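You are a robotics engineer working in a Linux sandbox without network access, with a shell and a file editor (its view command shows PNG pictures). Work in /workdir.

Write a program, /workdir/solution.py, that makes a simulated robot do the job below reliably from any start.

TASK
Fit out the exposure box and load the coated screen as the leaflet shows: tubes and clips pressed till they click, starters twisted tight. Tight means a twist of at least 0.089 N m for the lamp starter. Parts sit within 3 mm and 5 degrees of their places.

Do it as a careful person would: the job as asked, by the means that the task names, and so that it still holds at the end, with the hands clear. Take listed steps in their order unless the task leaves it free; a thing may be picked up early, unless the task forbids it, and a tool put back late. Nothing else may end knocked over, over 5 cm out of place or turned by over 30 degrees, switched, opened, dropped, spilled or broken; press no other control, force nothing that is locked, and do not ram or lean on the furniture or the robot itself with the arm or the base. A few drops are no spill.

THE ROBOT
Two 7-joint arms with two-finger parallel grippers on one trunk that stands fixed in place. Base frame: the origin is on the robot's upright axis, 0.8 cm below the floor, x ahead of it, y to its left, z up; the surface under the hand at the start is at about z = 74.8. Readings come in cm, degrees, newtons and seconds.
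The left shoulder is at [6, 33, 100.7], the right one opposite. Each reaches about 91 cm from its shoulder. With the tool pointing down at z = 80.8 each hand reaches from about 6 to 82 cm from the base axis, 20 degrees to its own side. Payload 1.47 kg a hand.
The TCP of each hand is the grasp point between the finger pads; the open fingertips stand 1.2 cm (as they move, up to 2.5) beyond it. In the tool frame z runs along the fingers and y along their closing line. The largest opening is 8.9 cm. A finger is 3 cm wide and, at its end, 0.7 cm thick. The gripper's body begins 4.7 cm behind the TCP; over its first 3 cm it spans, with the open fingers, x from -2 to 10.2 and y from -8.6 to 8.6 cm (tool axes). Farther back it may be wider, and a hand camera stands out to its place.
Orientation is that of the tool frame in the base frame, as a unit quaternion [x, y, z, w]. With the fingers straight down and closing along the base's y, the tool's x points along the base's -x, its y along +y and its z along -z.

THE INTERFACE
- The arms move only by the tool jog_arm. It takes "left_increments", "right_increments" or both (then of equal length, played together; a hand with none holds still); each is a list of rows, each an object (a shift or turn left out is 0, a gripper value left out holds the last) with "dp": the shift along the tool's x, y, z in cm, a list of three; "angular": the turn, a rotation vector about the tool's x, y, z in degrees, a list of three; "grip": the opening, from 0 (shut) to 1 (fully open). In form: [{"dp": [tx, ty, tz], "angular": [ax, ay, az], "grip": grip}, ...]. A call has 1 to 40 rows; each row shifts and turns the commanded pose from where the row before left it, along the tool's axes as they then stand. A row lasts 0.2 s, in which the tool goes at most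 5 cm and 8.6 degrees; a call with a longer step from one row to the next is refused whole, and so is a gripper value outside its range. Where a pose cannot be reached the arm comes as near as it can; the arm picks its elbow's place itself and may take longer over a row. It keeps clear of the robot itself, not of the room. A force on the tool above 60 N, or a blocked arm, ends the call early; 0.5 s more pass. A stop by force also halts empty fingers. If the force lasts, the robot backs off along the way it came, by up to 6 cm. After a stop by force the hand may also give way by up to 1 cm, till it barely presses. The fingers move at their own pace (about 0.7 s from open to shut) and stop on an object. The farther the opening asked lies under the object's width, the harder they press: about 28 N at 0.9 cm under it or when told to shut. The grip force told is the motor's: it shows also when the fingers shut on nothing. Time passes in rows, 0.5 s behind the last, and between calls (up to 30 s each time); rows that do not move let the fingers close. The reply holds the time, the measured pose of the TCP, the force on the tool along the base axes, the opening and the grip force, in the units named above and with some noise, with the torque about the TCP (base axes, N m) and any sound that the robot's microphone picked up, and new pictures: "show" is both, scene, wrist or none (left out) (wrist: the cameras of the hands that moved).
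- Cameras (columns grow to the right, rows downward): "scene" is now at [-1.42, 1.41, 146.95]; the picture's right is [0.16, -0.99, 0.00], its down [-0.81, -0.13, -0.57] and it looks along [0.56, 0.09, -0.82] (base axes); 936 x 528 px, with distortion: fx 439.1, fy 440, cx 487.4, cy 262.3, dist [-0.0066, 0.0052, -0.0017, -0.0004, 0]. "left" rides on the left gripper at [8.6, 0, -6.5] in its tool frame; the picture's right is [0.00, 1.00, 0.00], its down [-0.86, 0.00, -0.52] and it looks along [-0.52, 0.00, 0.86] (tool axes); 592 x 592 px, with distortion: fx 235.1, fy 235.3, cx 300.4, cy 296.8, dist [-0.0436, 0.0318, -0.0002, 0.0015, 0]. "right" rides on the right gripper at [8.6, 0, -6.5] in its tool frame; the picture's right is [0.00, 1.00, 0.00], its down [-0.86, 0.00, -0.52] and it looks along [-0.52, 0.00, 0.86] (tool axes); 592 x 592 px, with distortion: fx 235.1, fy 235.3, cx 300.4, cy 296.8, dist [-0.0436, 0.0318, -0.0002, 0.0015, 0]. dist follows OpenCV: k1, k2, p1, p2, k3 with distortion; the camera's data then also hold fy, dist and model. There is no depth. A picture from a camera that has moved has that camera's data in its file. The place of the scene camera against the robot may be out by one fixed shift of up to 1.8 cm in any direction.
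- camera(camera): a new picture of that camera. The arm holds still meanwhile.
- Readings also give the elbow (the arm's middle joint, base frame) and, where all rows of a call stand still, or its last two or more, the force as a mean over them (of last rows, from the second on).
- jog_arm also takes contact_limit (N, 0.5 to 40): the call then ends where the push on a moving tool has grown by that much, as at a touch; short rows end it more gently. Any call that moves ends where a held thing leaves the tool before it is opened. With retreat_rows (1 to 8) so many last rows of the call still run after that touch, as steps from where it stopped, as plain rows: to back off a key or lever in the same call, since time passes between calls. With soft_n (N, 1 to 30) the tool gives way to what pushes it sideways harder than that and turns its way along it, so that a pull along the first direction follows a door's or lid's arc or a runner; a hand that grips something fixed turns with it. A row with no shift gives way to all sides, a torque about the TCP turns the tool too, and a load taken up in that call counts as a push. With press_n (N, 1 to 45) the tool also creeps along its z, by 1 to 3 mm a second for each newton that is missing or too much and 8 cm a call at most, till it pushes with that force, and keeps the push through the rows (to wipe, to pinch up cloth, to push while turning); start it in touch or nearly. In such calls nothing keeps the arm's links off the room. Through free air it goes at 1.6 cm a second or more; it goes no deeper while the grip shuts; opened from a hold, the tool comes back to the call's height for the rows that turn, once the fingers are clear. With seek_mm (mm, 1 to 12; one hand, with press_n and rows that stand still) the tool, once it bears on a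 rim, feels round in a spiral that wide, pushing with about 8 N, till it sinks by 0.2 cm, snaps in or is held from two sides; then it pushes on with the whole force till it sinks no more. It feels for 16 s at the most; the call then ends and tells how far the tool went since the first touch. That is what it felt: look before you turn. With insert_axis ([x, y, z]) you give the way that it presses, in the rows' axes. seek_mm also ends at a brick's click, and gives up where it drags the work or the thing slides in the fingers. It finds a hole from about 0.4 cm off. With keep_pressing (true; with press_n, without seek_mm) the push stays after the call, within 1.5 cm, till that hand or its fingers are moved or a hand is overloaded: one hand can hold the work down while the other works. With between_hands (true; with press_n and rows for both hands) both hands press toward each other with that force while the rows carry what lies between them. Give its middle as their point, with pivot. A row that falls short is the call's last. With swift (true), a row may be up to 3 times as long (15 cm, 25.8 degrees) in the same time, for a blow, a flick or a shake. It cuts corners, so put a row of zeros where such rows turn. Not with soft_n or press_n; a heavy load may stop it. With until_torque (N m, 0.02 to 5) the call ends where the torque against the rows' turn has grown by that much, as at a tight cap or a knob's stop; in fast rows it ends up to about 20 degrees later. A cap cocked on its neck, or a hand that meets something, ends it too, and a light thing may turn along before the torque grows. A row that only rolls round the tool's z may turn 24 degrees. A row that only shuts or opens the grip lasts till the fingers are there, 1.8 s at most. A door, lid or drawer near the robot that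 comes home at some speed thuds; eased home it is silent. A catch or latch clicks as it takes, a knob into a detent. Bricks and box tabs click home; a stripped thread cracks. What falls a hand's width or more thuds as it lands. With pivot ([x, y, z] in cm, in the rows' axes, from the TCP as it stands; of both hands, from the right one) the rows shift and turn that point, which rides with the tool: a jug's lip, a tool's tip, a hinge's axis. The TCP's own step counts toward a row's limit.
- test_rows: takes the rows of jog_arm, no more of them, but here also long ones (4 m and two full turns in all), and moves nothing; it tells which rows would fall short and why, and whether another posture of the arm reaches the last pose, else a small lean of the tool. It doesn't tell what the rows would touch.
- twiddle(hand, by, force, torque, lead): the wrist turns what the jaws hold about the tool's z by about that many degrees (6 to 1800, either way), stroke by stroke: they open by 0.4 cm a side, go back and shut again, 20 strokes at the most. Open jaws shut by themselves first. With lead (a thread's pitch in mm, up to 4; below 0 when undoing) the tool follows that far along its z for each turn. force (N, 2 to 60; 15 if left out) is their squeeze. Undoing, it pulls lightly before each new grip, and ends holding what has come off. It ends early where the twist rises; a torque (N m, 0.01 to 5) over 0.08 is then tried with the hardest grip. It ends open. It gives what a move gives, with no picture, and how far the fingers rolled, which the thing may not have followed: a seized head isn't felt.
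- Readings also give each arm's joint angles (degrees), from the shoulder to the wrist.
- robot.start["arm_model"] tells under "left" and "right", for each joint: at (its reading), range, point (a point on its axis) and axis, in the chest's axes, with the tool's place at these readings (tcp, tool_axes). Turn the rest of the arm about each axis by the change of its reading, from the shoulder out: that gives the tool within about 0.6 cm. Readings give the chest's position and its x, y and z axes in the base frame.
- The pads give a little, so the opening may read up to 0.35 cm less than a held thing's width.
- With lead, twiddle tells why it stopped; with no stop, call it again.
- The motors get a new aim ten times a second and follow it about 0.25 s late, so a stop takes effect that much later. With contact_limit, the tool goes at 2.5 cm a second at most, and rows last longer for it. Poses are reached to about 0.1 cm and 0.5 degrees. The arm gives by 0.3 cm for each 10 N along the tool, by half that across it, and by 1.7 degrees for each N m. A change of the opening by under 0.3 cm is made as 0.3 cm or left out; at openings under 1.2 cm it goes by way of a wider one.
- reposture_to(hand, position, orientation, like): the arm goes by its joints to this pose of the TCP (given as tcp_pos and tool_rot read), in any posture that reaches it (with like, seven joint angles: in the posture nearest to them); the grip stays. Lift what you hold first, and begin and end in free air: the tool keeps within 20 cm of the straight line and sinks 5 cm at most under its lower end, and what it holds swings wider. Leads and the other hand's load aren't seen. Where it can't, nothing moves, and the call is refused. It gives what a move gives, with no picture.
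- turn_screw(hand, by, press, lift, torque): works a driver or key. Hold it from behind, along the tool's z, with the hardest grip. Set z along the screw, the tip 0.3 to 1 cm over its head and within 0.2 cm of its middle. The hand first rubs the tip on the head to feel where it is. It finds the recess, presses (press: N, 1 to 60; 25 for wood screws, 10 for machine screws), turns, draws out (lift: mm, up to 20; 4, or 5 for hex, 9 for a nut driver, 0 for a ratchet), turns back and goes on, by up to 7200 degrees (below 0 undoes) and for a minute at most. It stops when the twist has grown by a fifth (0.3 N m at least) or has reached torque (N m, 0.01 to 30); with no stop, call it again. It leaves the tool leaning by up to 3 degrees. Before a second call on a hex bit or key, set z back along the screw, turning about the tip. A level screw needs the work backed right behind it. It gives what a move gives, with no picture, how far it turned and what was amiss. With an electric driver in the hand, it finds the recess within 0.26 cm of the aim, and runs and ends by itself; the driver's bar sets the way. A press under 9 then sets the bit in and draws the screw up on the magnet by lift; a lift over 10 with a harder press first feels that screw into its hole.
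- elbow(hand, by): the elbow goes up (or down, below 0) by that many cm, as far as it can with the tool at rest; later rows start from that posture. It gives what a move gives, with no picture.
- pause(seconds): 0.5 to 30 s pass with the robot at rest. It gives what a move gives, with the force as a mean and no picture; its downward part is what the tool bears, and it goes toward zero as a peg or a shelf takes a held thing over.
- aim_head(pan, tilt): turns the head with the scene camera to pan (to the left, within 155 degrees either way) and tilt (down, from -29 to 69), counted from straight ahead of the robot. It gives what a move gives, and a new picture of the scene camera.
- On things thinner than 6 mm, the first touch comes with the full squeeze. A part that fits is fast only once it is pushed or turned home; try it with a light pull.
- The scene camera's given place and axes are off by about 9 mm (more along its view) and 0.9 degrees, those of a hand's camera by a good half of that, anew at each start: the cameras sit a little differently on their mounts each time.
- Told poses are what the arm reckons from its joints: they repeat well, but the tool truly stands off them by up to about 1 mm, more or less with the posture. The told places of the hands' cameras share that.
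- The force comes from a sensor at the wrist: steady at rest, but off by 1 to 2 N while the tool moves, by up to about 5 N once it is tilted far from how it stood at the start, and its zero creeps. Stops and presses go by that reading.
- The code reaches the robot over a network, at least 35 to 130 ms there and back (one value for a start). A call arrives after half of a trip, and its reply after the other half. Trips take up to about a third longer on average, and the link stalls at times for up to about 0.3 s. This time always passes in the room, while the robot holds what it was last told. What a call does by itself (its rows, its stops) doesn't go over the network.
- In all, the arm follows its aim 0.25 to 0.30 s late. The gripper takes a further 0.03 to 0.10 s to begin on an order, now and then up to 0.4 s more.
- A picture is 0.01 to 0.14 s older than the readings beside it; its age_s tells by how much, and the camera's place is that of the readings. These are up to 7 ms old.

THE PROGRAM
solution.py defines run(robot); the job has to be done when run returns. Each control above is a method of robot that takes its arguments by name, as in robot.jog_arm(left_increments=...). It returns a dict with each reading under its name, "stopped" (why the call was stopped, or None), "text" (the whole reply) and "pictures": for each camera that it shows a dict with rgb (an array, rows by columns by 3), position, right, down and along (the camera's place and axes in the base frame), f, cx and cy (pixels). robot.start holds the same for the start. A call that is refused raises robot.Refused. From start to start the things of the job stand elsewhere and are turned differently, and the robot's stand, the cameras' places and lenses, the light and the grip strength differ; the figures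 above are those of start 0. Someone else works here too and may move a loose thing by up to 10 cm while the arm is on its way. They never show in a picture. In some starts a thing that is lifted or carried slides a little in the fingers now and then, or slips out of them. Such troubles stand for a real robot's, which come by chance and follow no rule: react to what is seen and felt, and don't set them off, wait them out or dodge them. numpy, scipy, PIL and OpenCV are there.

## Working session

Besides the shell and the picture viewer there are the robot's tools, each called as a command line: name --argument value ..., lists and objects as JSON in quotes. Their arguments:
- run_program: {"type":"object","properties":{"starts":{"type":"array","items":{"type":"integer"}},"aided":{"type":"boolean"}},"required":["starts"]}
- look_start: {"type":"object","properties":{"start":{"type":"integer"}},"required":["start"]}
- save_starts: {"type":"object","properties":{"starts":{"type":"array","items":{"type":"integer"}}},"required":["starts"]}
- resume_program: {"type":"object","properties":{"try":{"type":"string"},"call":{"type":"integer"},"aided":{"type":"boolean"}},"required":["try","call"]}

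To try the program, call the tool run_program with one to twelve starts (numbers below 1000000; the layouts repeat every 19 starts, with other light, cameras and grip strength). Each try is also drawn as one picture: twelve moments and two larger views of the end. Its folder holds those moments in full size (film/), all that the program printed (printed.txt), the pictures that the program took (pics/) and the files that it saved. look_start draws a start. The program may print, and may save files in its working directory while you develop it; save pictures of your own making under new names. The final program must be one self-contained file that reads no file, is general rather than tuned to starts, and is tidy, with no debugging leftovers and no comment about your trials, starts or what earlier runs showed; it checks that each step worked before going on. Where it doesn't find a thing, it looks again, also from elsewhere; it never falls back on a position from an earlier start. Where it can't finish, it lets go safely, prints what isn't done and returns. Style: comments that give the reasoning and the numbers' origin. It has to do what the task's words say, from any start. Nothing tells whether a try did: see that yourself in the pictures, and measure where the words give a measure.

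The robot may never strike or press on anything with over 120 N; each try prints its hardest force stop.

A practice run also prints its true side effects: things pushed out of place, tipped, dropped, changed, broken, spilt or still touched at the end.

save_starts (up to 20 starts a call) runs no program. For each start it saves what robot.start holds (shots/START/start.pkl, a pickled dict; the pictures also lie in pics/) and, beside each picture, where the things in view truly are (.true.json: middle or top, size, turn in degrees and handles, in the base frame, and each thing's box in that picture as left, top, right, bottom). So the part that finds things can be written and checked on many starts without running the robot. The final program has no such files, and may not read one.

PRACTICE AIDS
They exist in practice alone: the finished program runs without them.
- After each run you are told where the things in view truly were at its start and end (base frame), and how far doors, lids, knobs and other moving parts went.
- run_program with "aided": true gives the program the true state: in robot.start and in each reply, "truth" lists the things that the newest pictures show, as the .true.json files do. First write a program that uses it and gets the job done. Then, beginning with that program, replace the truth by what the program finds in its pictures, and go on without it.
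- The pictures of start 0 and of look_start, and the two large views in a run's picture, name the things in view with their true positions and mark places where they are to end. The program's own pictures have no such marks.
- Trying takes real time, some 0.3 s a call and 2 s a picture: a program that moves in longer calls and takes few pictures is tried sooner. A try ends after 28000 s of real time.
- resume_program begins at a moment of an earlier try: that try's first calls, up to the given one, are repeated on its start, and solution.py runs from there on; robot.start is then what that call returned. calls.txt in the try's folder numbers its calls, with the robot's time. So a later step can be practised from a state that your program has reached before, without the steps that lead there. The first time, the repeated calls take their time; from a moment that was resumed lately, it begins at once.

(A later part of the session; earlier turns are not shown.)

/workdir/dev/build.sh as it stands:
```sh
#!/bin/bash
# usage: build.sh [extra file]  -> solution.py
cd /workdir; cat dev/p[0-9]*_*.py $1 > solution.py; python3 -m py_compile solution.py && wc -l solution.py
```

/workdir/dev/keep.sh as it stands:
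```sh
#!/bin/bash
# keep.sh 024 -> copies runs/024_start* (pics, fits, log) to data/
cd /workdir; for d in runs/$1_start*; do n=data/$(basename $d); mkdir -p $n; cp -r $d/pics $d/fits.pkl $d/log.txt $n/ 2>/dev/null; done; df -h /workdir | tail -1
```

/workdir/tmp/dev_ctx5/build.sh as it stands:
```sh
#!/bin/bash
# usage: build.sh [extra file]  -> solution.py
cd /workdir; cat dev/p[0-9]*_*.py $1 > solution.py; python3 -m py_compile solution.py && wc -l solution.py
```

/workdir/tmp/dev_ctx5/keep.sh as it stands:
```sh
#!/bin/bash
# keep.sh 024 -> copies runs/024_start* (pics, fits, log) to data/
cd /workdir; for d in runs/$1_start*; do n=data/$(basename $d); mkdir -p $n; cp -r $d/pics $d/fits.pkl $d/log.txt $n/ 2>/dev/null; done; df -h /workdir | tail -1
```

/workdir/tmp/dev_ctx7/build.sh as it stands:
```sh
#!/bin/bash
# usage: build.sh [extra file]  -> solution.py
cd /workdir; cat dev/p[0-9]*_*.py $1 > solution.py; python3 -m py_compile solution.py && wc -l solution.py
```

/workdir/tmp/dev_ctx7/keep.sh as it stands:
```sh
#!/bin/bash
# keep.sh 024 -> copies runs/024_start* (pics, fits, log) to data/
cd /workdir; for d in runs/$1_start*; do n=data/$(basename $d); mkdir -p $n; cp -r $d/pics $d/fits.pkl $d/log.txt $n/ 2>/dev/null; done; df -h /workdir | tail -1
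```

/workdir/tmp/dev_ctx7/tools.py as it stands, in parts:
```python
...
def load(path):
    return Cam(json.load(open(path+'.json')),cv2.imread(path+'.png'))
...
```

```bash
cd /workdir; export OMP_NUM_THREADS=1 OPENBLAS_NUM_THREADS=1; dev/build.sh dev/dbg.py; ls runs | tail -8; df -h . | tail -1
```

```text
1973 solution.py
032_start48
032_start49
032_start51
032_start53
032_start55
032_start59
033_start48
034_start48
/dev/vda        252G  8.2G   74G  11% /
```

run_program --starts '[48,51,53,46,50,52,54,56]' --aided true

```text
start 48: the program ran to its end; ended at 1622 s after 934 calls; force stops 0; side effects: none; picture: runs/035_start48/film.png
truly, at the start (base frame, cm): exposure box middle [51.5, 25.8, 78.7], turned -83.0 degrees; acrylic pane middle [40.5, 65.7, 76.9], turned -87.0 degrees; coated screen middle [71.7, 68.6, 76.5], turned -169.0 degrees; pressure pad middle [72.7, -8.7, 78.2], turned -87.0 degrees; steel weight middle [62.2, 1.3, 78.5], turned 93.0 degrees; steel weight middle [62.6, -6.7, 78.5], turned 93.0 degrees; lamp tube middle [41.1, -10.3, 76.7], turned -87.0 degrees; lamp tube middle [45.8, -10.1, 76.7], turned -87.0 degrees; lamp tube middle [50.5, -9.9, 76.7], turned -87.0 degrees; lamp starter middle [58.4, 6.8, 75.9], turned -154.0 degrees; lamp starter middle [56.9, -3.8, 76.4], turned 101.0 degrees; lamp starter middle [56.5, -8.9, 77.2], turned 93.0 degrees; pane clip middle [57.2, -15.7, 76.3], turned -50.0 degrees; pane clip middle [60.2, -23.3, 76.3], turned 171.0 degrees; pane clip middle [63.3, -14.4, 76.3], turned 93.0 degrees; pane clip middle [71.4, -31.8, 75.7], turned 154.0 degrees
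truly, at the end (base frame, cm): exposure box middle [51.5, 25.8, 78.7], turned -83.0 degrees; acrylic pane middle [51.4, 25.8, 82.5], turned -83.0 degrees; coated screen middle [51.6, 25.7, 82.6], turned 97.0 degrees; pressure pad middle [51.7, 25.7, 84.4], turned -83.0 degrees; steel weight middle [50.8, 33.7, 87.8], turned 129.0 degrees; steel weight middle [52.7, 17.9, 87.8], turned 100.0 degrees; lamp tube middle [57.3, 29.5, 77.9], turned -83.0 degrees; lamp tube middle [45.0, 28.0, 77.9], turned -83.0 degrees; lamp starter middle [46.8, 12.9, 78.6], turned -59.0 degrees; lamp starter middle [59.2, 14.4, 78.6], turned 70.0 degrees; pane clip middle [63.2, 38.3, 82.5], turned -14.0 degrees; pane clip middle [39.9, 13.3, 82.5], turned -152.0 degrees; pane clip middle [65.9, 16.5, 82.5], turned 130.0 degrees; pane clip middle [37.2, 35.1, 82.5], turned -138.0 degrees; pane board middle [49.9, 66.3, 75.1], turned -87.0 degrees
acrylic pane: the acrylic pane slipped out of the fingers
coated screen: something is in the hand's way
All parts are fitted.
calls 934 pics 117 time 1622 cpu 145

start 51: the program ran to its end; ended at 1701 s after 991 calls; force stops 0; side effects: none; picture: runs/035_start51/film.png
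truly, at the start (base frame, cm): exposure box middle [62.2, 8.9, 77.0], turned -99.0 degrees; acrylic pane middle [55.5, 50.0, 75.2], turned -98.0 degrees; coated screen middle [81.3, 48.7, 74.8], turned 91.0 degrees; pressure pad middle [77.5, -33.5, 76.4], turned 51.0 degrees; steel weight middle [68.8, -14.3, 76.8], turned -22.0 degrees; steel weight middle [60.9, -24.2, 76.8], turned 83.0 degrees; lamp tube middle [39.2, -23.8, 75.0], turned -97.0 degrees; lamp tube middle [43.8, -24.4, 75.0], turned -97.0 degrees; lamp tube middle [48.5, -25.1, 75.0], turned -97.0 degrees; lamp starter middle [57.4, -36.9, 74.7], turned 120.0 degrees; lamp starter middle [55.3, -19.8, 75.5], turned 83.0 degrees; lamp starter middle [55.9, -24.7, 74.7], turned 105.0 degrees; pane clip middle [53.8, -31.0, 74.6], turned 83.0 degrees; pane clip middle [47.0, -38.9, 74.6], turned -16.0 degrees; pane clip middle [60.2, -31.8, 74.6], turned 83.0 degrees; pane clip middle [60.7, -46.9, 74.0], turned 74.0 degrees
truly, at the end (base frame, cm): exposure box middle [62.2, 8.9, 77.0], turned -99.0 degrees; acrylic pane middle [62.2, 8.9, 80.8], turned -99.0 degrees; coated screen middle [62.3, 8.8, 80.9], turned -99.0 degrees; pressure pad middle [62.3, 8.7, 82.7], turned 81.0 degrees; steel weight middle [61.2, 0.9, 86.1], turned 0.0 degrees; steel weight middle [63.6, 16.7, 86.1], turned 149.0 degrees; lamp tube middle [68.8, 10.9, 76.2], turned -99.0 degrees; lamp tube middle [62.7, 11.9, 76.2], turned -99.0 degrees; lamp tube middle [56.5, 12.9, 76.2], turned -99.0 degrees; lamp starter middle [54.1, -2.1, 76.9], turned -101.0 degrees; pane clip middle [76.9, 17.7, 80.7], turned 104.0 degrees; pane clip middle [51.0, 21.9, 80.7], turned 138.0 degrees; pane clip middle [73.3, -4.0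, 80.7], turned 29.0 degrees; pane clip middle [47.5, 0.2, 80.7], turned 125.0 degrees
lamp starter: the lamp starter is not where it was
All parts are fitted.
calls 991 pics 117 time 1701 cpu 111

start 53: the program ran to its end; ended at 1385 s after 880 calls; force stops 0; side effects: none; picture: runs/035_start53/film.png
truly, at the start (base frame, cm): exposure box middle [59.1, 12.1, 77.1], turned -3.0 degrees; acrylic pane middle [50.8, 54.1, 75.3], turned 93.0 degrees; coated screen middle [73.9, 45.9, 74.9], turned -91.0 degrees; pressure pad middle [77.1, -30.0, 76.5], turned -93.0 degrees; steel weight middle [66.1, -9.0, 76.7], turned -130.0 degrees; steel weight middle [61.3, -22.2, 76.9], turned 88.0 degrees; lamp tube middle [39.5, -23.9, 75.1], turned -92.0 degrees; lamp tube middle [44.2, -24.1, 75.1], turned -92.0 degrees; lamp tube middle [48.9, -24.3, 75.1], turned -92.0 degrees; lamp starter middle [59.9, -30.2, 74.8], turned 80.0 degrees; lamp starter middle [55.2, -18.4, 75.6], turned 88.0 degrees; lamp starter middle [55.7, -25.4, 74.8], turned 81.0 degrees; pane clip middle [54.8, -29.7, 74.7], turned 88.0 degrees; pane clip middle [54.5, -36.0, 74.7], turned 88.0 degrees; pane clip middle [65.9, -33.1, 74.7], turned 9.0 degrees; pane clip middle [67.4, -42.2, 74.1], turned 24.0 degrees
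truly, at the end (base frame, cm): exposure box middle [59.1, 12.0, 77.1], turned -3.0 degrees; acrylic pane middle [59.2, 12.0, 80.9], turned -3.0 degrees; coated screen middle [59.3, 12.0, 81.0], turned 177.0 degrees; pressure pad middle [59.4, 12.1, 82.8], turned -3.0 degrees; steel weight middle [67.5, 11.6, 86.2], turned -178.0 degrees; steel weight middle [51.5, 12.6, 86.2], turned 117.0 degrees; lamp tube middle [56.1, 12.2, 76.3], turned -3.0 degrees; lamp tube middle [56.5, 18.4, 76.3], turned -3.0 degrees; lamp tube middle [55.7, 6.0, 76.3], turned 177.0 degrees; lamp starter middle [71.7, 17.5, 77.0], turned -73.0 degrees; pane clip middle [70.9, 24.4, 80.9], turned 83.0 degrees; pane clip middle [47.3, -0.4, 80.9], turned 129.0 degrees; pane clip middle [69.3, -1.7, 80.9], turned -5.0 degrees; pane clip middle [48.9, 25.8, 80.9], turned 49.0 degrees
coated screen: the coated screen slipped out of the fingers
All parts are fitted.
calls 880 pics 106 time 1385 cpu 98

start 46: the program ran to its end; ended at 1209 s after 771 calls; force stops 0; side effects: none; picture: runs/035_start46/film.png
truly, at the start (base frame, cm): exposure box middle [50.6, 17.7, 78.8], turned -92.0 degrees; acrylic pane middle [46.4, 55.2, 77.1], turned -93.0 degrees; coated screen middle [74.1, 55.6, 76.6], turned -62.0 degrees; pressure pad middle [76.6, -21.7, 78.1], turned -109.0 degrees; steel weight middle [63.7, -10.1, 78.7], turned 130.0 degrees; steel weight middle [58.5, -16.6, 78.7], turned 86.0 degrees; lamp tube middle [36.7, -17.4, 76.8], turned -94.0 degrees; lamp tube middle [41.4, -17.7, 76.8], turned -94.0 degrees; lamp tube middle [46.1, -18.1, 76.8], turned -94.0 degrees; lamp starter middle [41.9, -4.0, 76.6], turned 122.0 degrees; lamp starter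 middle [52.6, -12.5, 77.3], turned 86.0 degrees; lamp starter middle [52.1, -17.9, 77.3], turned 86.0 degrees; pane clip middle [51.7, -23.8, 76.5], turned 86.0 degrees; pane clip middle [51.3, -32.1, 76.5], turned -51.0 degrees; pane clip middle [63.3, -24.5, 76.5], turned 41.0 degrees; pane clip middle [57.4, -32.7, 76.5], turned 123.0 degrees
truly, at the end (base frame, cm): exposure box middle [50.3, 17.3, 78.8], turned -93.0 degrees; acrylic pane middle [50.4, 17.3, 82.7], turned -93.0 degrees; coated screen middle [50.5, 17.3, 82.7], turned -93.0 degrees; pressure pad middle [50.4, 17.5, 84.6], turned -93.0 degrees; steel weight middle [50.1, 9.6, 87.9], turned 157.0 degrees; steel weight middle [51.0, 25.6, 87.9], turned 129.0 degrees; lamp tube middle [56.6, 20.0, 78.0], turned -93.0 degrees; lamp tube middle [44.3, 20.6, 78.0], turned -93.0 degrees; lamp starter middle [49.6, 5.1, 78.7], turned -12.0 degrees; lamp starter middle [43.4, 5.5, 78.7], turned 52.0 degrees; lamp starter middle [55.8, 4.8, 78.7], turned 25.0 degrees; pane clip middle [64.0, 27.6, 82.6], turned 134.0 degrees; pane clip middle [36.6, 7.1, 82.6], turned 6.0 degrees; pane clip middle [62.8, 5.6, 82.6], turned 52.0 degrees; pane clip middle [37.8, 29.0, 82.6], turned -113.0 degrees; pane board middle [55.8, 54.6, 75.2], turned -93.0 degrees
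lamp starter: the lamp starter is not where it was
All parts are fitted.
calls 771 pics 102 time 1209 cpu 100

start 50: the program ran to its end; ended at 1182 s after 729 calls; force stops 0; side effects: none; picture: runs/035_start50/film.png
truly, at the start (base frame, cm): exposure box middle [55.0, 1.0, 78.5], turned 171.0 degrees; acrylic pane middle [51.3, 47.0, 76.7], turned -98.0 degrees; coated screen middle [82.5, 39.3, 76.3], turned 165.0 degrees; pressure pad middle [66.7, -39.1, 77.9], turned 65.0 degrees; steel weight middle [53.2, -19.8, 78.3], turned 80.0 degrees; steel weight middle [51.9, -27.7, 78.3], turned 80.0 degrees; lamp tube middle [30.1, -26.5, 76.5], turned -100.0 degrees; lamp tube middle [34.8, -27.3, 76.5], turned -100.0 degrees; lamp tube middle [39.4, -28.1, 76.5], turned -100.0 degrees; lamp starter middle [47.3, -17.8, 77.0], turned 80.0 degrees; lamp starter middle [46.4, -23.1, 77.0], turned 80.0 degrees; lamp starter middle [45.5, -28.4, 77.0], turned 80.0 degrees; pane clip middle [44.5, -34.2, 76.1], turned 80.0 degrees; pane clip middle [43.4, -40.4, 76.1], turned 80.0 degrees; pane clip middle [55.1, -35.0, 76.1], turned -80.0 degrees; pane clip middle [53.3, -44.4, 76.1], turned -15.0 degrees
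truly, at the end (base frame, cm): exposure box middle [54.9, 1.0, 78.5], turned 171.0 degrees; acrylic pane middle [55.0, 1.0, 82.3], turned -9.0 degrees; coated screen middle [55.0, 1.1, 82.4], turned 171.0 degrees; pressure pad middle [55.0, 1.0, 84.2], turned -9.0 degrees; steel weight middle [62.9, -0.2, 87.6], turned 102.0 degrees; steel weight middle [47.1, 2.2, 87.6], turned 116.0 degrees; lamp tube middle [56.9, -5.6, 77.7], turned -10.0 degrees; lamp tube middle [57.9, 0.5, 77.7], turned -9.0 degrees; lamp tube middle [58.9, 6.7, 77.7], turned -9.0 degrees; lamp starter middle [41.9, -3.1, 78.4], turned 56.0 degrees; lamp starter middle [43.9, 9.1, 78.4], turned 56.0 degrees; lamp starter middle [42.9, 3.0, 78.4], turned 86.0 degrees; pane clip middle [67.9, 12.2, 82.3], turned 177.0 degrees; pane clip middle [46.2, 15.7, 82.3], turned 146.0 degrees; pane clip middle [42.0, -10.1, 82.3], turned -43.0 degrees; pane clip middle [63.7, -13.7, 82.3], turned 20.0 degrees
pressure pad: the pressure pad is not where it was
All parts are fitted.
calls 729 pics 94 time 1182 cpu 84

start 52: the program ran to its end; ended at 1135 s after 710 calls; force stops 0; side effects: none; picture: runs/035_start52/film.png
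truly, at the start (base frame, cm): exposure box middle [57.6, 32.6, 78.4], turned -84.0 degrees; acrylic pane middle [44.7, 72.0, 76.6], turned -87.0 degrees; coated screen middle [75.4, 78.4, 76.2], turned -13.0 degrees; pressure pad middle [83.9, 0.1, 77.8], turned 180.0 degrees; steel weight middle [65.3, 8.8, 78.2], turned 94.0 degrees; steel weight middle [65.8, 0.8, 78.2], turned 94.0 degrees; lamp tube middle [44.4, -3.1, 76.4], turned -86.0 degrees; lamp tube middle [49.1, -2.8, 76.4], turned -86.0 degrees; lamp tube middle [53.8, -2.5, 76.4], turned -86.0 degrees; lamp starter middle [59.1, 9.4, 76.9], turned 94.0 degrees; lamp starter middle [59.4, 4.0, 76.9], turned 94.0 degrees; lamp starter middle [59.7, -1.4, 76.9], turned 94.0 degrees; pane clip middle [60.1, -7.3, 76.0], turned 94.0 degrees; pane clip middle [57.6, -17.0, 75.9], turned 151.0 degrees; pane clip middle [66.6, -6.9, 76.0], turned 94.0 degrees; pane clip middle [68.2, -12.3, 76.0], turned 151.0 degrees
truly, at the end (base frame, cm): exposure box middle [57.5, 32.6, 78.4], turned -84.0 degrees; acrylic pane middle [57.5, 32.6, 82.2], turned 96.0 degrees; coated screen middle [57.4, 32.5, 82.3], turned -84.0 degrees; pressure pad middle [57.4, 32.6, 84.1], turned 96.0 degrees; steel weight middle [58.4, 24.6, 87.5], turned 100.0 degrees; steel weight middle [56.7, 40.5, 87.5], turned 129.0 degrees; lamp tube middle [63.4, 36.2, 77.6], turned -84.0 degrees; lamp tube middle [51.0, 35.0, 77.6], turned -84.0 degrees; lamp starter middle [52.5, 19.8, 78.3], turned 68.0 degrees; lamp starter middle [64.9, 21.1, 78.3], turned 56.0 degrees; pane clip middle [43.4, 42.2, 82.2], turned 144.0 degrees; pane clip middle [71.6, 22.9, 82.2], turned 94.0 degrees; pane clip middle [69.4, 44.8, 82.2], turned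 129.0 degrees; pane clip middle [45.5, 20.3, 82.2], turned -173.0 degrees; pane board middle [54.1, 72.5, 74.8], turned -87.0 degrees
lamp starter: the lamp starter is not where it was
All parts are fitted.
calls 710 pics 99 time 1135 cpu 90

start 54: the program ran to its end; ended at 1107 s after 705 calls; force stops 0; side effects: none; picture: runs/035_start54/film.png
truly, at the start (base frame, cm): exposure box middle [46.4, 29.3, 77.5], turned -3.0 degrees; acrylic pane middle [36.9, 66.5, 75.7], turned -86.0 degrees; coated screen middle [59.9, 68.3, 75.3], turned -86.0 degrees; pressure pad middle [74.7, -4.9, 76.9], turned 55.0 degrees; steel weight middle [57.2, 9.7, 77.0], turned 89.0 degrees; steel weight middle [58.2, -1.5, 77.3], turned -178.0 degrees; lamp tube middle [35.7, -8.1, 75.4], turned -84.0 degrees; lamp tube middle [40.3, -7.7, 75.4], turned -84.0 degrees; lamp tube middle [45.0, -7.2, 75.4], turned -84.0 degrees; lamp starter middle [49.9, 4.8, 76.0], turned 96.0 degrees; lamp starter middle [50.4, -0.6, 76.0], turned 96.0 degrees; lamp starter middle [51.0, -6.0, 76.0], turned 96.0 degrees; pane clip middle [51.5, -11.8, 75.1], turned 96.0 degrees; pane clip middle [56.6, -19.2, 75.1], turned -169.0 degrees; pane clip middle [58.0, -11.2, 75.1], turned 96.0 degrees; pane clip middle [62.4, -27.6, 74.5], turned -100.0 degrees
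truly, at the end (base frame, cm): exposure box middle [46.3, 29.3, 77.5], turned -2.0 degrees; acrylic pane middle [46.3, 29.4, 81.3], turned 178.0 degrees; coated screen middle [46.4, 29.4, 81.4], turned -2.0 degrees; pressure pad middle [46.3, 29.4, 83.2], turned -2.0 degrees; steel weight middle [38.4, 29.6, 86.6], turned 131.0 degrees; steel weight middle [54.4, 29.1, 86.6], turned -150.0 degrees; lamp tube middle [43.6, 35.7, 76.7], turned -2.0 degrees; lamp tube middle [43.3, 29.5, 76.7], turned -2.0 degrees; lamp tube middle [43.1, 23.3, 76.7], turned 178.0 degrees; lamp starter middle [58.8, 35.0, 77.4], turned 108.0 degrees; lamp starter middle [58.3, 22.6, 77.4], turned 78.0 degrees; pane clip middle [56.8, 15.8, 81.2], turned 124.0 degrees; pane clip middle [35.9, 42.9, 81.2], turned 144.0 degrees; pane clip middle [57.9, 42.0, 81.2], turned 153.0 degrees; pane clip middle [34.8, 16.7, 81.2], turned -43.0 degrees; pane board middle [46.3, 67.2, 73.9], turned -86.0 degrees
All parts are fitted.
calls 705 pics 90 time 1107 cpu 78

start 56: the program ran to its end; ended at 2600 s after 1626 calls; force stops 0; side effects: ex clip2 is still touched; picture: runs/035_start56/film.png
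truly, at the start (base frame, cm): exposure box middle [51.4, 23.5, 78.3], turned -87.0 degrees; acrylic pane middle [42.5, 64.3, 76.5], turned -86.0 degrees; coated screen middle [71.8, 69.9, 76.1], turned 108.0 degrees; pressure pad middle [69.9, -18.6, 77.8], turned 101.0 degrees; steel weight middle [59.0, -0.4, 78.1], turned -141.0 degrees; steel weight middle [58.1, -11.8, 78.1], turned 80.0 degrees; lamp tube middle [35.3, -13.9, 76.2], turned -86.0 degrees; lamp tube middle [40.0, -13.6, 76.2], turned -86.0 degrees; lamp tube middle [44.7, -13.3, 76.2], turned -86.0 degrees; lamp starter middle [48.5, 2.5, 75.7], turned 122.0 degrees; lamp starter middle [50.3, -6.8, 76.8], turned 94.0 degrees; lamp starter middle [50.7, -12.2, 76.8], turned 94.0 degrees; pane clip middle [51.1, -18.1, 75.9], turned 94.0 degrees; pane clip middle [41.7, -27.4, 75.9], turned 59.0 degrees; pane clip middle [57.6, -17.6, 75.9], turned 94.0 degrees; pane clip middle [58.2, -32.5, 75.3], turned -164.0 degrees
truly, at the end (base frame, cm): exposure box middle [51.4, 23.5, 78.3], turned -87.0 degrees; acrylic pane middle [51.4, 23.5, 82.1], turned -88.0 degrees; coated screen middle [71.8, 69.9, 76.1], turned 108.0 degrees; pressure pad middle [69.9, -18.6, 77.8], turned 101.0 degrees; steel weight middle [58.9, -0.4, 78.1], turned -141.0 degrees; steel weight middle [58.1, -11.8, 78.1], turned 80.0 degrees; lamp tube middle [57.4, 26.8, 77.5], turned -87.0 degrees; lamp tube middle [45.1, 26.2, 77.5], turned -87.0 degrees; lamp tube middle [51.2, 26.5, 77.5], turned -87.0 degrees; lamp starter middle [45.8, 11.0, 78.2], turned 12.0 degrees; lamp starter middle [58.1, 11.6, 78.2], turned 66.0 degrees; lamp starter middle [51.9, 11.3, 78.2], turned 67.0 degrees; pane clip middle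 [65.0, 13.1, 82.0], turned 100.0 degrees; pane clip middle [64.0, 35.1, 82.0], turned 119.0 degrees; pane clip middle [37.8, 33.9, 82.1], turned -20.0 degrees; pane clip middle [38.8, 11.9, 82.0], turned -115.0 degrees
pane clip: the pane clip does not go home
pane clip: the pane clip does not go home
pane clip: the pane clip does not go home
pane clip: the pane clip does not go home
, step[3:] + spin)
    ~~~~~~~~~~^^^^^^^^^^^^^^^^^^^^^^^^^^^^^^^^^^^^^^^^^^^^^^^^^^^^^^^^^^^^^^^^^^^^^^^^^^
  File "solution.py", line 906, in nudge
    return self.jog([self.row(np.r_[shift, spin]), STILL, STILL])
           ~~~~~~~~^^^^^^^^^^^^^^^^^^^^^^^^^^^^^^^^^^^^^^^^^^^^^^
  File "solution.py", line 846, in jog
    reply = self.read(self.robot.jog_arm(**{self.side + "_increments": rows[k:k + 40]}, **options))
                      ~~~~~~~~~~~~~~~~~~^^^^^^^^^^^^^^^^^^^^^^^^^^^^^^^^^^^^^^^^^^^^^^^^^^^^^^^^^^
  File "solution.py", line 1879, in g
    if _S['t'] > 2600: raise RuntimeError('dev time cap')
                       ^^^^^^^^^^^^^^^^^^^^^^^^^^^^^^^^^^
RuntimeError: dev time cap

calls 1626 pics 141 time 2600 cpu 121
```

```bash
cd /workdir; dev/keep.sh 035 >/dev/null 2>&1; awk '/===== pane clip/,0' runs/035_start56/log.txt | grep -v "fit exposure\|fit pane" | cut -c1-220 | head -150
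```

```text
[477 785 p55]  ===== pane clip
[477 785 p55]  pick pane clip@[ 51.07 -18.04  74.75] opt(left c0.1 lean0 op3.4 [ 51.07 -18.04  74.75]) opt(left c0.0 lean0 op3.4 [65.   13.12 81.07])
[490 805 p57]   close_on left pane clip@[ 51.12 -18.08  74.99] 
[491 806 p57]    => w 1.76 F [-0.1  0.1  0.1] j [ 42.  55.  11.  66. -11.  59.  38.]
[492 808 p57]   => True WEIGHT pane clip 0.4 w 1.76
[492 808 p57]  place opt(left c0.0 lean0 op3.4 [65.   13.12 81.07]) P[11.   13.1   6.72]
[494 811 p58]   in hand pane clip step [-0.08  0.   -0.03] [-0.  -0.1 -0. ] share 0.99 was err [ 0.06  0.01 -0.11] tilt 1 now err [-0.02  0.03 -0.08] tilt 1
[496 814 p59]   in hand pane clip step [-0.    0.   -0.01] [-0. -0. -0.] share 0.80 was err [ 0.03  0.06 -0.02] tilt 1 now err [ 0.02  0.06 -0.01] tilt 1
[500 819 p59]   seat_clip left P[64.88 13.13 84.09]
[500 819 p59]    press P[64.88 13.13 84.09] 3.00
[505 825 p59]     => 0.92 F [1.1 0.7 4.7] click False
[505 825 p59]    feel_for_hole left 12.00
[506 827 p59]     STOPPED jog_arm  it sank and bears again, or is held from two sides; the commanded pos
[506 827 p59]     TEXT the left tool went since the first touch: [0.07, -0.03, -0.86]
[506 827 p59]     seek: ['the left tool went since the first touch: [0.07, -0.03, -0.86]', 'stopped in row 3 (left hand): it sank and bears again, or is held from two sides; the commanded pose is now the measured one']
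[507 828 p59]    press P[64.88 13.13 84.09] 16.00
[514 837 p59]     => 0.02 F [ 1.1   0.1  16.79] click False
[515 841 p59]    heard: snap
[515 841 p59]    => True off [ 0.14 -0.   -0.07] F [ 3.  -0.3 14.8] M [-0.04  0.13 -0.03] 
[520 847 p59]  pick pane clip@[ 58.16 -32.58  74.2 ] opt(right c0.8 lean0 op3.4 [ 58.16 -32.58  74.2 ]) opt(right c0.0 lean0 op3.4 [38.64 11.99 81.1 ])
[534 872 p61]   close_on right pane clip@[ 58.18 -32.59  74.39] 
[535 873 p61]    => w 1.76 F [0.4 0.  0.2] j [  8.  26.  -8. 117.   6.  37.  -4.]
[536 875 p61]   => True WEIGHT pane clip 0.0 w 1.76
[536 875 p61]  place opt(right c0.0 lean0 op3.4 [38.64 11.99 81.1 ]) P[ 11.   -13.1    6.72]
[538 880 p62]   in hand pane clip step [ 0.02 -0.01  0.01] [ 0.  0. -0.] share 0.99 was err [ 0.05 -0.02  0.06] now err [0.06 0.01 0.05]
[540 883 p63]   in hand pane clip step [-0. -0. -0.] [-0. -0. -0.] share 0.93 was err [0.09 0.01 0.04] now err [0.09 0.01 0.04]
[544 887 p63]   seat_clip right P[38.89 11.85 83.99]
[544 887 p63]    press P[38.89 11.85 83.99] 3.00
[552 897 p63]     => 0.19 F [-0.7 -0.5  3.3] click False
[552 897 p63]    press P[38.89 11.85 83.99] 16.00
[558 904 p63]     => 0.16 F [ 0.4 -0.3 16.5] click False
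[559 908 p63]    heard: snap
[559 908 p63]    => True off [-0.    0.05  0.04] F [-0.6 -1.  15.7] M [ 0.11  0.05 -0.04] 
[563 913 p63]  pick pane clip@[ 41.67 -27.4   74.94] opt(left c1.1 lean0 op3.4 [ 41.67 -27.4   74.94]) opt(left c0.0 lean0 op3.4 [64.05 35.08 81.03])
[578 945 p65]   close_on left pane clip@[ 41.7  -27.44  75.03] 
[579 946 p65]    => w 1.76 F [-0.2  0.2  0.7] j [ 50.  64.  19.  52. -18.  68.   6.]
[580 948 p65]   => True WEIGHT pane clip 0.3 w 1.76
[580 948 p65]  place opt(left c0.0 lean0 op3.4 [64.05 35.08 81.03]) P[-11.    13.1    6.72]
[582 954 p66]   in hand pane clip step [-0.02  0.01 -0.  ] [-0.  0.  0.] share 1.00 was err [0.03 0.09 0.03] now err [0.01 0.08 0.03]
[584 957 p67]   in hand pane clip step [0.05 0.01 0.01] [-0.  0. -0.] share 1.00 was err [0.02 0.04 0.1 ] now err [0.06 0.04 0.09]
[588 961 p67]   seat_clip left P[63.82 35.08 84.09]
[588 961 p67]    press P[63.82 35.08 84.09] 3.00
[592 966 p67]     => 1.11 F [-1.  -0.3  4.3] click False
[592 966 p67]    feel_for_hole left 12.00
[593 970 p67]     STOPPED jog_arm  it sank and bears again, or is held from two sides; the commanded pos
[593 970 p67]     TEXT the left tool went since the first touch: [0.22, 0.05, -0.98]
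[593 970 p67]     seek: ['the left tool went since the first touch: [0.22, 0.05, -0.98]', 'stopped in row 3 (left hand): it sank and bears again, or is held from two sides; the commanded pose is now the measured one']
[594 971 p67]    press P[63.82 35.08 84.09] 16.00
[601 979 p67]     heard: snap
[601 979 p67]     => 0.01 F [ 2.5  0.1 15.3] click True
[601 979 p67]    => True off [0.21 0.06 0.01] F [ 2.5  0.1 15.3] M [ 0.06 -0.02 -0.  ] 
[606 985 p67]  pick pane clip@[ 57.54 -17.66  74.94] opt(left c1.1 lean12 op3.4 [ 57.54 -17.66  74.94]) opt(left c1.4 lean12 op3.4 [37.67 33.87 81.11])
[619 1006 p69]   close_on left pane clip@[ 57.53 -17.62  75.07] 
[620 1007 p69]    => w 1.76 F [-0.1  0.2 -0.1] j [ 31.  57.  20.  68. -18.  47.  -8.]
[621 1008 p69]   => True WEIGHT pane clip 0.4 w 1.76
[621 1008 p69]  place opt(left c1.4 lean12 op3.4 [37.67 33.87 81.11]) P[-11.   -13.1    6.72]
[623 1015 p70]   in hand pane clip step [0. 0. 0.] [ 0. -0.  0.] share 0.06 was err [-0.01  0.04 -0.16] tilt 3 now err [-0.01  0.04 -0.16] tilt 3
[625 1018 p71]   in hand pane clip step [-0.06 -0.   -0.02] [ 0.  -0.2  0. ] share 0.47 was err [ 0.02  0.08 -0.13] tilt 3 now err [ 0.04  0.01 -0.12] tilt 3
[629 1022 p71]   seat_clip left P[37.92 33.9  84.29]
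[629 1022 p71]    press P[37.92 33.9  84.29] 3.00
[633 1027 p71]     => 0.93 F [-1.9 -0.1  4.8] click False
[633 1027 p71]    feel_for_hole left 12.00
[634 1031 p71]     STOPPED jog_arm  it sank and bears again, or is held from two sides; the commanded pos
[634 1031 p71]     TEXT the left tool went since the first touch: [-0.14, 0.02, -0.84]
[634 1031 p71]     seek: ['the left tool went since the first touch: [-0.14, 0.02, -0.84]', 'stopped in row 3 (left hand): it sank and bears again, or is held from two sides; the commanded pose is now the measured one']
[635 1032 p71]    press P[37.92 33.9  84.29] 16.00
[650 1050 p71]     => -0.01 F [ 1.1  0.9 17. ] click False
[654 1067 p71]    => False off [-0.14 -0.02  0.01] F [ 1.   1.  16.2] M [-0.07 -0.13 -0.01] 
[654 1067 p71]   holds_fast left P[37.92 33.9  84.29]
[664 1079 p71]    => False
[667 1083 p72]   in hand pane clip step [-0.06 -0.   -0.02] [ 0.  -0.3  0. ] share 0.53 was err [ 0.04  0.   -0.21] tilt 3 now err [ 0.06 -0.06 -0.2 ] tilt 3
[669 1086 p73]   in hand pane clip step [ 0. -0.  0.] [ 0.  0. -0.] share 0.44 was err [-0.01 -0.06 -0.19] tilt 4 now err [-0.01 -0.06 -0.19] tilt 4
[673 1091 p73]   seat_clip left P[37.91 33.97 84.27]
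[673 1091 p73]    press P[37.91 33.97 84.27] 3.00
[677 1096 p73]     => 1.00 F [ 0.2 -1.2  3.5] click False
[677 1096 p73]    feel_for_hole left 12.00
[678 1100 p73]     STOPPED jog_arm  it sank and bears again, or is held from two sides; the commanded pos
[678 1100 p73]     TEXT the left tool went since the first touch: [-0.16, -0.08, -0.88]
[678 1100 p73]     seek: ['the left tool went since the first touch: [-0.16, -0.08, -0.88]', 'stopped in row 3 (left hand): it sank and bears again, or is held from two sides; the commanded pose is now the measured one']
[679 1101 p73]    press P[37.91 33.97 84.27] 16.00
[694 1119 p73]     => 0.03 F [ 1.1  1.1 17. ] click False
[698 1135 p73]    => False off [-0.14 -0.13  0.05] F [ 1.1  0.8 16.1] M [-0.08 -0.18 -0.02] 
[698 1135 p73]   holds_fast left P[37.91 33.97 84.27]
[708 1148 p73]    => False
[711 1152 p74]   in hand pane clip step [0. 0. 0.] [-0.  0.  0.] share 0.44 was err [ 0.07 -0.03 -0.14] tilt 4 now err [ 0.07 -0.03 -0.14] tilt 4
[713 1155 p75]   in hand pane clip step [ 0. -0. -0.] [-0.  0. -0.] share 0.44 was err [ 0.   -0.08 -0.14] tilt 3 now err [ 0.   -0.08 -0.14] tilt 3
[717 1159 p75]   seat_clip left P[37.86 34.11 84.28]
[717 1159 p75]    press P[37.86 34.11 84.28] 3.00
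[721 1164 p75]     => 1.00 F [-2.7  0.8  5.6] click False
[721 1164 p75]    feel_for_hole left 12.00
[722 1171 p75]     STOPPED jog_arm  it sank and bears again, or is held from two sides; the commanded pos
[722 1171 p75]     TEXT the left tool went since the first touch: [-0.16, -0.22, -0.9]
[722 1171 p75]     seek: ['the left tool went since the first touch: [-0.16, -0.22, -0.9]', 'stopped in row 3 (left hand): it sank and bears again, or is held from two sides; the commanded pose is now the measured one']
[723 1172 p75]    press P[37.86 34.11 84.28] 16.00
[738 1190 p75]     => -0.01 F [ 0.  -0.  17.4] click False
[742 1207 p75]    => False off [-0.07 -0.26  0.01] F [ 0.1  0.2 16.9] M [-0.13 -0.08 -0.01] 
[742 1207 p75]   holds_fast left P[37.86 34.11 84.28]
[752 1219 p75]    => False
[755 1223 p76]   in hand pane clip step [0.01 0.   0.  ] [-0.   0.1 -0. ] share 0.50 was err [ 0.04 -0.05 -0.2 ] tilt 4 now err [ 0.04 -0.04 -0.2 ] tilt 4
[757 1226 p77]   in hand pane clip step [ 0. -0.  0.] [-0.  0.  0.] share 0.44 was err [ 0.08 -0.11 -0.23] tilt 4 now err [ 0.08 -0.11 -0.23] tilt 4
[761 1231 p77]   seat_clip left P[37.96 33.82 84.29]
[761 1231 p77]    press P[37.96 33.82 84.29] 3.00
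[765 1235 p77]     => 0.96 F [-1.9  0.6  4.8] click False
[765 1235 p77]    feel_for_hole left 12.00
[766 1240 p77]     STOPPED jog_arm  it sank and bears again, or is held from two sides; the commanded pos
[766 1240 p77]     TEXT the left tool went since the first touch: [-0.24, 0.04, -0.89]
[766 1240 p77]     seek: ['the left tool went since the first touch: [-0.24, 0.04, -0.89]', 'stopped in row 3 (left hand): it sank and bears again, or is held from two sides; the commanded pose is now the measured one']
[767 1241 p77]    press P[37.96 33.82 84.29] 16.00
[779 1255 p77]     => 0.03 F [ 0.8  0.4 16.2] click False
[783 1271 p77]    => False off [-0.19  0.02  0.03] F [ 0.9  0.5 14.9] M [-0.14 -0.11 -0.  ] 
[783 1271 p77]   holds_fast left P[37.96 33.82 84.29]
[793 1284 p77]    => False
[794 1286 p77]   TROUBLE the pane clip does not go home
[794 1286 p77]  empty_hands
[794 1286 p77]   set_down opt(left c1.0 lean12 op3.4 [ 41.67 -27.4   74.94])
[796 1295 p78]    in hand pane clip step [-0.01  0.   -0.01] [-0.  -0.1 -0. ] share 0.56 was err [-0.03  0.09 -0.25] tilt 6 now err [-0.04  0.1  -0.25] tilt 6
[798 1300 p79]    in hand pane clip step [ 0.01 -0.    0.  ] [0.  0.1 0. ] share 0.56 was err [-0.05  0.03 -0.23] tilt 6 now err [-0.04  0.02 -0.23] tilt 6
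[802 1304 p79]    press P[ 41.72 -27.47  78.21] 1.90
[808 1311 p79]     => -0.01 F [ 0.2 -1.5  1.9] click False
[810 1313 p79]  look_again pane clip
[818 1337 p82]   review  
[818 1337 p82]    fit steel weight 2 step [-0.03  0.05 -0.04 -1.44  0.72  0.01] share 0.65 err [0.11 0.12 0.02]
[818 1337 p82]    fit steel weight 2 step [ 0.02  0.06  0.   -0.    0.    0.  ] share 0.67 err [0.11 0.14 0.02]
[818 1337 p82]    fit steel weight 2 step [ 0.01  0.06 -0.04  0.07 -0.08  0.  ] share 0.72 err [0.08 0.05 0.03]
[818 1337 p82]    fit steel weight 2 step [ 0.    0.01 -0.01  0.   -0.    0.  ] share 0.71 err [0.08 0.06 0.01]
[818 1337 p82]    => scr[71.8 69.9 74.9] pad[ 70.  -18.6  74.9] wei[59.  -0.3 75. ] wei[ 58.2 -11.7  75. ] cli[ 41.7 -27.8  74.9]
[818 1337 p82]  pick pane clip@[ 41.71 -27.78  74.88] opt(right c2.0 lean20 op3.4 [ 41.71 -27.78  74.88]) opt(right c0.0 lean0 op3.4 [ 51.07 -18.04  74.75])
[829 1356 p84]   close_on right pane clip@[ 41.71 -27.78  74.95] 
[830 1357 p84]    => w 1.80 F [ 0.2 -0.2  0. ] j [  -7.    4.    8.  149.   32.   32. -121.]
[831 1358 p84]   => True WEIGHT pane clip 0.2 w 1.80
[831 1358 p84]  set_down opt(right c0.0 lean0 op3.4 [ 51.07 -18.04  74.75])
[833 1363 p85]   in hand pane clip step [-0.02 -0.   -0.  ] [ 0. -0.  0.] share 0.76 was err [ 0.11 -0.07  0.08] tilt 2 now err [ 0.09 -0.08  0.09] tilt 2
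[835 1368 p86]   in hand pane clip step [-0.01 -0.   -0.  ] [ 0. -0.  0.] share 0.59 was err [ 0.08 -0.06 -0.  ] tilt 2 now err [ 0.07 -0.06  0.  ] tilt 2
[837 1370 p86]   press P[ 51.1  -18.03  77.71] 1.70
[841 1375 p86]    => 0.32 F [0.3 0.  1.8] click False
[843 1377 p86]  pick pane clip@[ 51.11 -18.02  75.06] opt(left c0.0 lean0 op3.4 [ 51.11 -18.02  75.06]) opt(left c0.6 lean0 op3.4 [37.94 33.89 81.01])
[857 1405 p88]   close_on left pane clip@[ 51.03 -18.01  74.98] 
[858 1406 p88]    => w 1.76 F [ 0.3 -0.3  0.4] j [ 36.  57.  22.  65. -21.  62.  14.]
[859 1407 p88]   => True WEIGHT pane clip 0.2 w 1.76
[859 1407 p88]  place opt(left c0.6 lean0 op3.4 [37.94 33.89 81.01]) P[-11.   -13.1    6.72]
[861 1413 p89]   in hand pane clip step [-0.02  0.01 -0.01] [-0. -0.  0.] share 0.79 was err [ 0.01 -0.01 -0.03] now err [-0.   -0.02 -0.02]
[863 1416 p90]   in hand pane clip step [0.02 0.   0.  ] [-0. -0.  0.] share 0.73 was err [ 0.07  0.04 -0.02] now err [ 0.09  0.04 -0.02]
[867 1420 p90]   seat_clip left P[37.78 33.91 83.97]
[867 1420 p90]    press P[37.78 33.91 83.97] 3.00
[875 1430 p90]     => 0.17 F [-0.8  0.4  4.8] click False
[875 1430 p90]    press P[37.78 33.91 83.97] 16.00
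[887 1445 p90]     => 0.16 F [ 0.   0.  16.5] click False
[891 1461 p90]    => False off [-0.02 -0.01  0.15] F [ 0.2  0.5 16.3] M [-0.   -0.03  0.01] 
[891 1461 p90]   holds_fast left P[37.78 33.91 83.97]
[901 1473 p90]    => False
```

```bash
cd /workdir; awk '/===== acrylic/,/===== pane clip/' runs/035_start56/log.txt | cut -c1-420; python3 - <<'E'
import pickle
R=pickle.load(open('/workdir/runs/035_start56/fits.pkl','rb'))
last=None
for r in R:
    T=r['truth']; T=T.get('things',[]) if isinstance(T,dict) else T
    for t in T:
        if t['name']=='acrylic pane':
            s=str({k:t[k] for k in t if k not in('box','name','size','handles')})
            if s!=last: print(r['n'],s[:300]); last=s
E
```

```text
[422 696 p48]  ===== acrylic pane
[422 696 p48]  pick acrylic pane@[42.47 64.41 74.93] opt(left c1.1 lean0 op2.8 [42.47 64.41 74.93]) opt(left c2.2 lean0 op2.8 [51.47 23.48 80.51])
[425 708 p49]   fit acrylic pane 1 step [-0.01 -0.04 -0.   -0.16  0.64 -0.05] share 0.61 err [-0.02  0.07 -0.03]
[425 708 p49]   fit acrylic pane 1 step [-0.    0.    0.01  0.12 -0.17 -0.01] share 0.26 err [ 0.36 -5.11 -0.01]
[425 708 p49]   fit acrylic pane 1 step [-0.01  0.03  0.01  0.13  0.02 -0.03] share 0.28 err [ 0.26 -3.79 -0.01]
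[425 708 p49]   fit acrylic pane 1 step [-0.01  0.05  0.01  0.18  0.11 -0.  ] share 0.32 err [ 0.17 -2.48 -0.01]
[425 708 p49]   fit acrylic pane 1 step [-0.01  0.03  0.01 -0.14  0.07 -0.02] share 0.39 err [ 0.07 -1.19 -0.01]
[425 708 p49]   fit acrylic pane 1 step [ 0.07 -1.07  0.03 -0.66  0.1  -0.12] share 0.61 err [-0.05  0.31 -0.  ]
[425 708 p49]   fit acrylic pane 1 step [ 0.   -0.06  0.01  0.06  0.07  0.01] share 0.40 err [-0.22  2.61 -0.02]
[425 708 p49]   fit acrylic pane 1 step [ 0.   -0.01  0.01 -0.01 -0.22 -0.01] share 0.35 err [-0.32  3.95 -0.02]
[425 708 p49]   fit acrylic pane 1 step [ 0.03 -0.36  0.02  0.13 -0.17  0.02] share 0.35 err [-0.39  4.89 -0.02]
[425 708 p49]   fit acrylic pane 1 step [ 0. -0.  0. -0.  0.  0.] share 0.00 err [ 5.16  0.46 -0.09]
[425 708 p49]   fit acrylic pane 1 step [ 0.06 -0.06  0.01 -0.59  0.05  1.31] share 0.00 err [ 3.92  0.33 -0.07]
[425 708 p49]   fit acrylic pane 1 step [ 0.17  0.    0.01  0.11 -0.54 -0.26] share 0.00 err [ 2.73  0.27 -0.05]
[425 708 p49]   fit acrylic pane 1 step [-0.27 -0.03 -0.02  0.95  1.45 -1.56] share 0.13 err [ 1.04  0.12 -0.06]
[425 708 p49]   fit acrylic pane 1 step [ 0.18  0.02 -0.   -0.08 -0.07  2.22] share 0.10 err [-1.14 -0.   -0.01]
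[425 708 p49]   fit acrylic pane 1 step [-0.03  0.    0.   -0.02  0.01 -0.16] share 0.04 err [-2.65 -0.12  0.  ]
[425 708 p49]   fit acrylic pane 1 step [-0.04 -0.    0.   -0.01  0.04 -0.02] share 0.01 err [-3.95 -0.23  0.02]
[425 708 p49]   fit acrylic pane 1 step [0. 0. 0. 0. 0. 0.] share 0.00 err [-5.21 -0.32  0.03]
[428 713 p50]   fit acrylic pane 1 step [ 0.03 -0.01  0.02 -0.01 -1.04 -0.1 ] share 0.89 err [-0.03  0.07 -0.01]
[428 713 p50]   fit acrylic pane 2 step [-0.02 -0.    0.02  0.15 -0.11  0.09] share 0.77 err [-0.05  0.06  0.01]
[428 713 p50]   fit acrylic pane 2 step [-0.01  0.05  0.    0.04  0.25  0.03] share 0.35 err [ 0.34 -5.08  0.02]
[428 713 p50]   fit acrylic pane 2 step [-0.02  0.09  0.01 -0.07  0.3  -0.04] share 0.36 err [ 0.24 -3.74  0.03]
[428 713 p50]   fit acrylic pane 2 step [-0.01  0.11  0.   -0.    0.25  0.02] share 0.40 err [ 0.14 -2.42  0.02]
[428 713 p50]   fit acrylic pane 2 step [-0.    0.06 -0.    0.03  0.11  0.04] share 0.53 err [ 0.05 -1.17  0.01]
[428 713 p50]   fit acrylic pane 2 step [ 0.    0.05 -0.01  0.09  0.    0.07] share 0.53 err [-0.14  1.4   0.  ]
[428 713 p50]   fit acrylic pane 2 step [-0.   -0.05  0.   -0.05  0.23 -0.01] share 0.45 err [-0.24  2.6   0.01]
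[428 713 p50]   fit acrylic pane 2 step [-0.01  0.03  0.   -0.03  0.29  0.  ] share 0.39 err [-0.34  3.98  0.01]
[428 713 p50]   fit acrylic pane 2 step [ 0.02 -0.37  0.01  0.07  0.39  0.07] share 0.38 err [-0.41  4.87  0.02]
[428 713 p50]   fit acrylic pane 2 step [ 0.    0.   -0.    0.08  0.09  0.16] share 0.00 err [5.14 0.45 0.06]
[428 713 p50]   fit acrylic pane 2 step [ 0.    0.    0.   -0.15 -0.05  1.23] share 0.01 err [3.84 0.36 0.05]
[428 713 p50]   fit acrylic pane 2 step [ 0.06 -0.03  0.1   0.74 -0.47 -1.4 ] share 0.03 err [2.59 0.21 0.13]
[428 713 p50]   fit acrylic pane 2 step [-0.28 -0.02  0.1   0.6  -0.92  0.74] share 0.19 err [0.94 0.13 0.12]
[428 713 p50]   fit acrylic pane 2 step [ 0.17  0.02 -0.08 -0.56  0.49  0.6 ] share 0.13 err [-1.16 -0.   -0.08]
[428 713 p50]   fit acrylic pane 2 step [-0.03  0.01 -0.01 -0.37  0.82 -0.24] share 0.04 err [-2.65 -0.12 -0.02]
[428 713 p50]   fit acrylic pane 2 step [-0.03 -0.    0.01  0.15  1.69 -0.17] share 0.01 err [-3.92 -0.24 -0.01]
[428 713 p50]   fit acrylic pane 2 step [-0.   -0.    0.   -0.4   0.11 -0.24] share 0.00 err [-5.23 -0.32 -0.03]
[428 713 p50]   fit acrylic pane 2 step [-0.01 -0.    0.01 -0.   -0.    0.04] share 0.73 err [-0.04  0.06  0.02]
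[436 722 p50]   close_on left acrylic pane@[42.46 64.36 74.97] 
[437 723 p50]    => w 1.19 F [0.2 0.2 0. ] j [-21.   9. -28. 143.   9.  29.  38.]
[437 723 p50]   tip_up left 58.00 0.20
[438 724 p50]    tip left P[42.46 64.36 74.97] 40.05 0.20
[439 729 p50]     => F [-0.24 -0.71 -6.7 ] M [ 0.04  0.4  -0.06] w 1.19
[439 729 p50]    => tip 40 F [-0.24 -0.71 -6.7 ] M [ 0.04  0.4  -0.06] w 1.19
[441 732 p51]   in hand acrylic pane step [0. 0. 0.] [ 0.6 -0.1 -0.1] share 0.76 was err [0.09 0.05 0.12] tilt 40 now err [0.01 0.05 0.03] tilt 40
[441 732 p51]   => True WEIGHT acrylic pane 4.0 w 1.19
[441 732 p51]  place opt(left c2.2 lean0 op2.8 [51.47 23.48 80.51]) P[0.  0.  6.2]
[442 738 p51]   tip left P[51.47 23.48 80.51] 10.00 0.20
[443 743 p51]    => F [ 0.36 -0.5  -6.01] M [-0.11  0.49  0.02] w 1.19
[444 744 p52]   in hand acrylic pane step [-0.01 -0.   -0.  ] [-0.1 -0.1 -0. ] share 0.81 was err [0.03 0.02 0.1 ] tilt 10 now err [0.03 0.01 0.12] tilt 10
[444 744 p52]   fit exposure box 1 step [-0.07  0.04  0.01 -0.   -0.   -0.14] share 0.81 err [-0.01  0.02 -0.08]
[446 747 p53]   in hand acrylic pane step [-0.01 -0.01  0.  ] [-0.2 -0.3  0. ] share 0.81 was err [ 0.02 -0.01 -0.03] tilt 3 now err [ 0.02 -0.02 -0.  ] tilt 3
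[446 747 p53]   fit exposure box 2 step [ 0.02  0.01  0.04 -0.   -0.   -0.02] share 0.63 err [ 0.01  0.03 -0.05]
[450 752 p53]   lay_in left P[40.81 23.1  83.68]
[450 752 p53]    press P[40.81 23.1  83.68] 5.52
[456 759 p53]     => 0.06 F [ 1.68 -0.9   6.21] click False
[470 776 p53]    => True off [-0.04 -0.03  0.06] F [0.08 1.29 4.51] M [0.18 0.02 0.31] 0.09:1.9/7.8 0.08:2.1/4.8 0.08:5.2/3.7 0.09:4.5/5.2 0.06:4.3/5.3 0.08:2.8/6.4 0.07:2.3/8.6 0.08:3.5/7.1 0.05:6.0/7.0 0.05:5.6/2.9 0.06:4.2/4.1 0.06:2.0/3.8 0.06:1.3/7.2 0.06:1.3/4.5
[474 781 p53]   check_laid left acrylic pane@[51.41 23.53 80.55] P[0.  0.  6.2]
[477 785 p55]    fit exposure box 2 step [ 0.01 -0.01 -0.01 -0.   -0.    0.08] share 0.75 err [ 0.02  0.03 -0.05]
[477 785 p55]    fit acrylic pane 2 step [ 0.05 -0.03  0.01 -0.07 -0.43 -0.22] share 0.79 err [0.06 0.   0.  ]
[477 785 p55]  ===== pane clip
17 {'centre': [42.5, 64.3, 76.5], 'yaw': -86.0, 'tilt': 0, 'foot_top_z': [75.0, 78.1]}
441 {'centre': [39.2, 64.1, 88.3], 'yaw': -86.0, 'tilt': 40, 'foot_top_z': [79.3, 97.3]}
444 {'centre': [51.7, 23.5, 84.1], 'yaw': -87.0, 'tilt': 10, 'foot_top_z': [80.6, 87.7]}
446 {'centre': [51.5, 23.6, 82.8], 'yaw': -87.0, 'tilt': 3, 'foot_top_z': [80.6, 84.9]}
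477 {'centre': [51.4, 23.5, 82.1], 'yaw': -88.0, 'tilt': 0, 'foot_top_z': [80.6, 83.7]}
```

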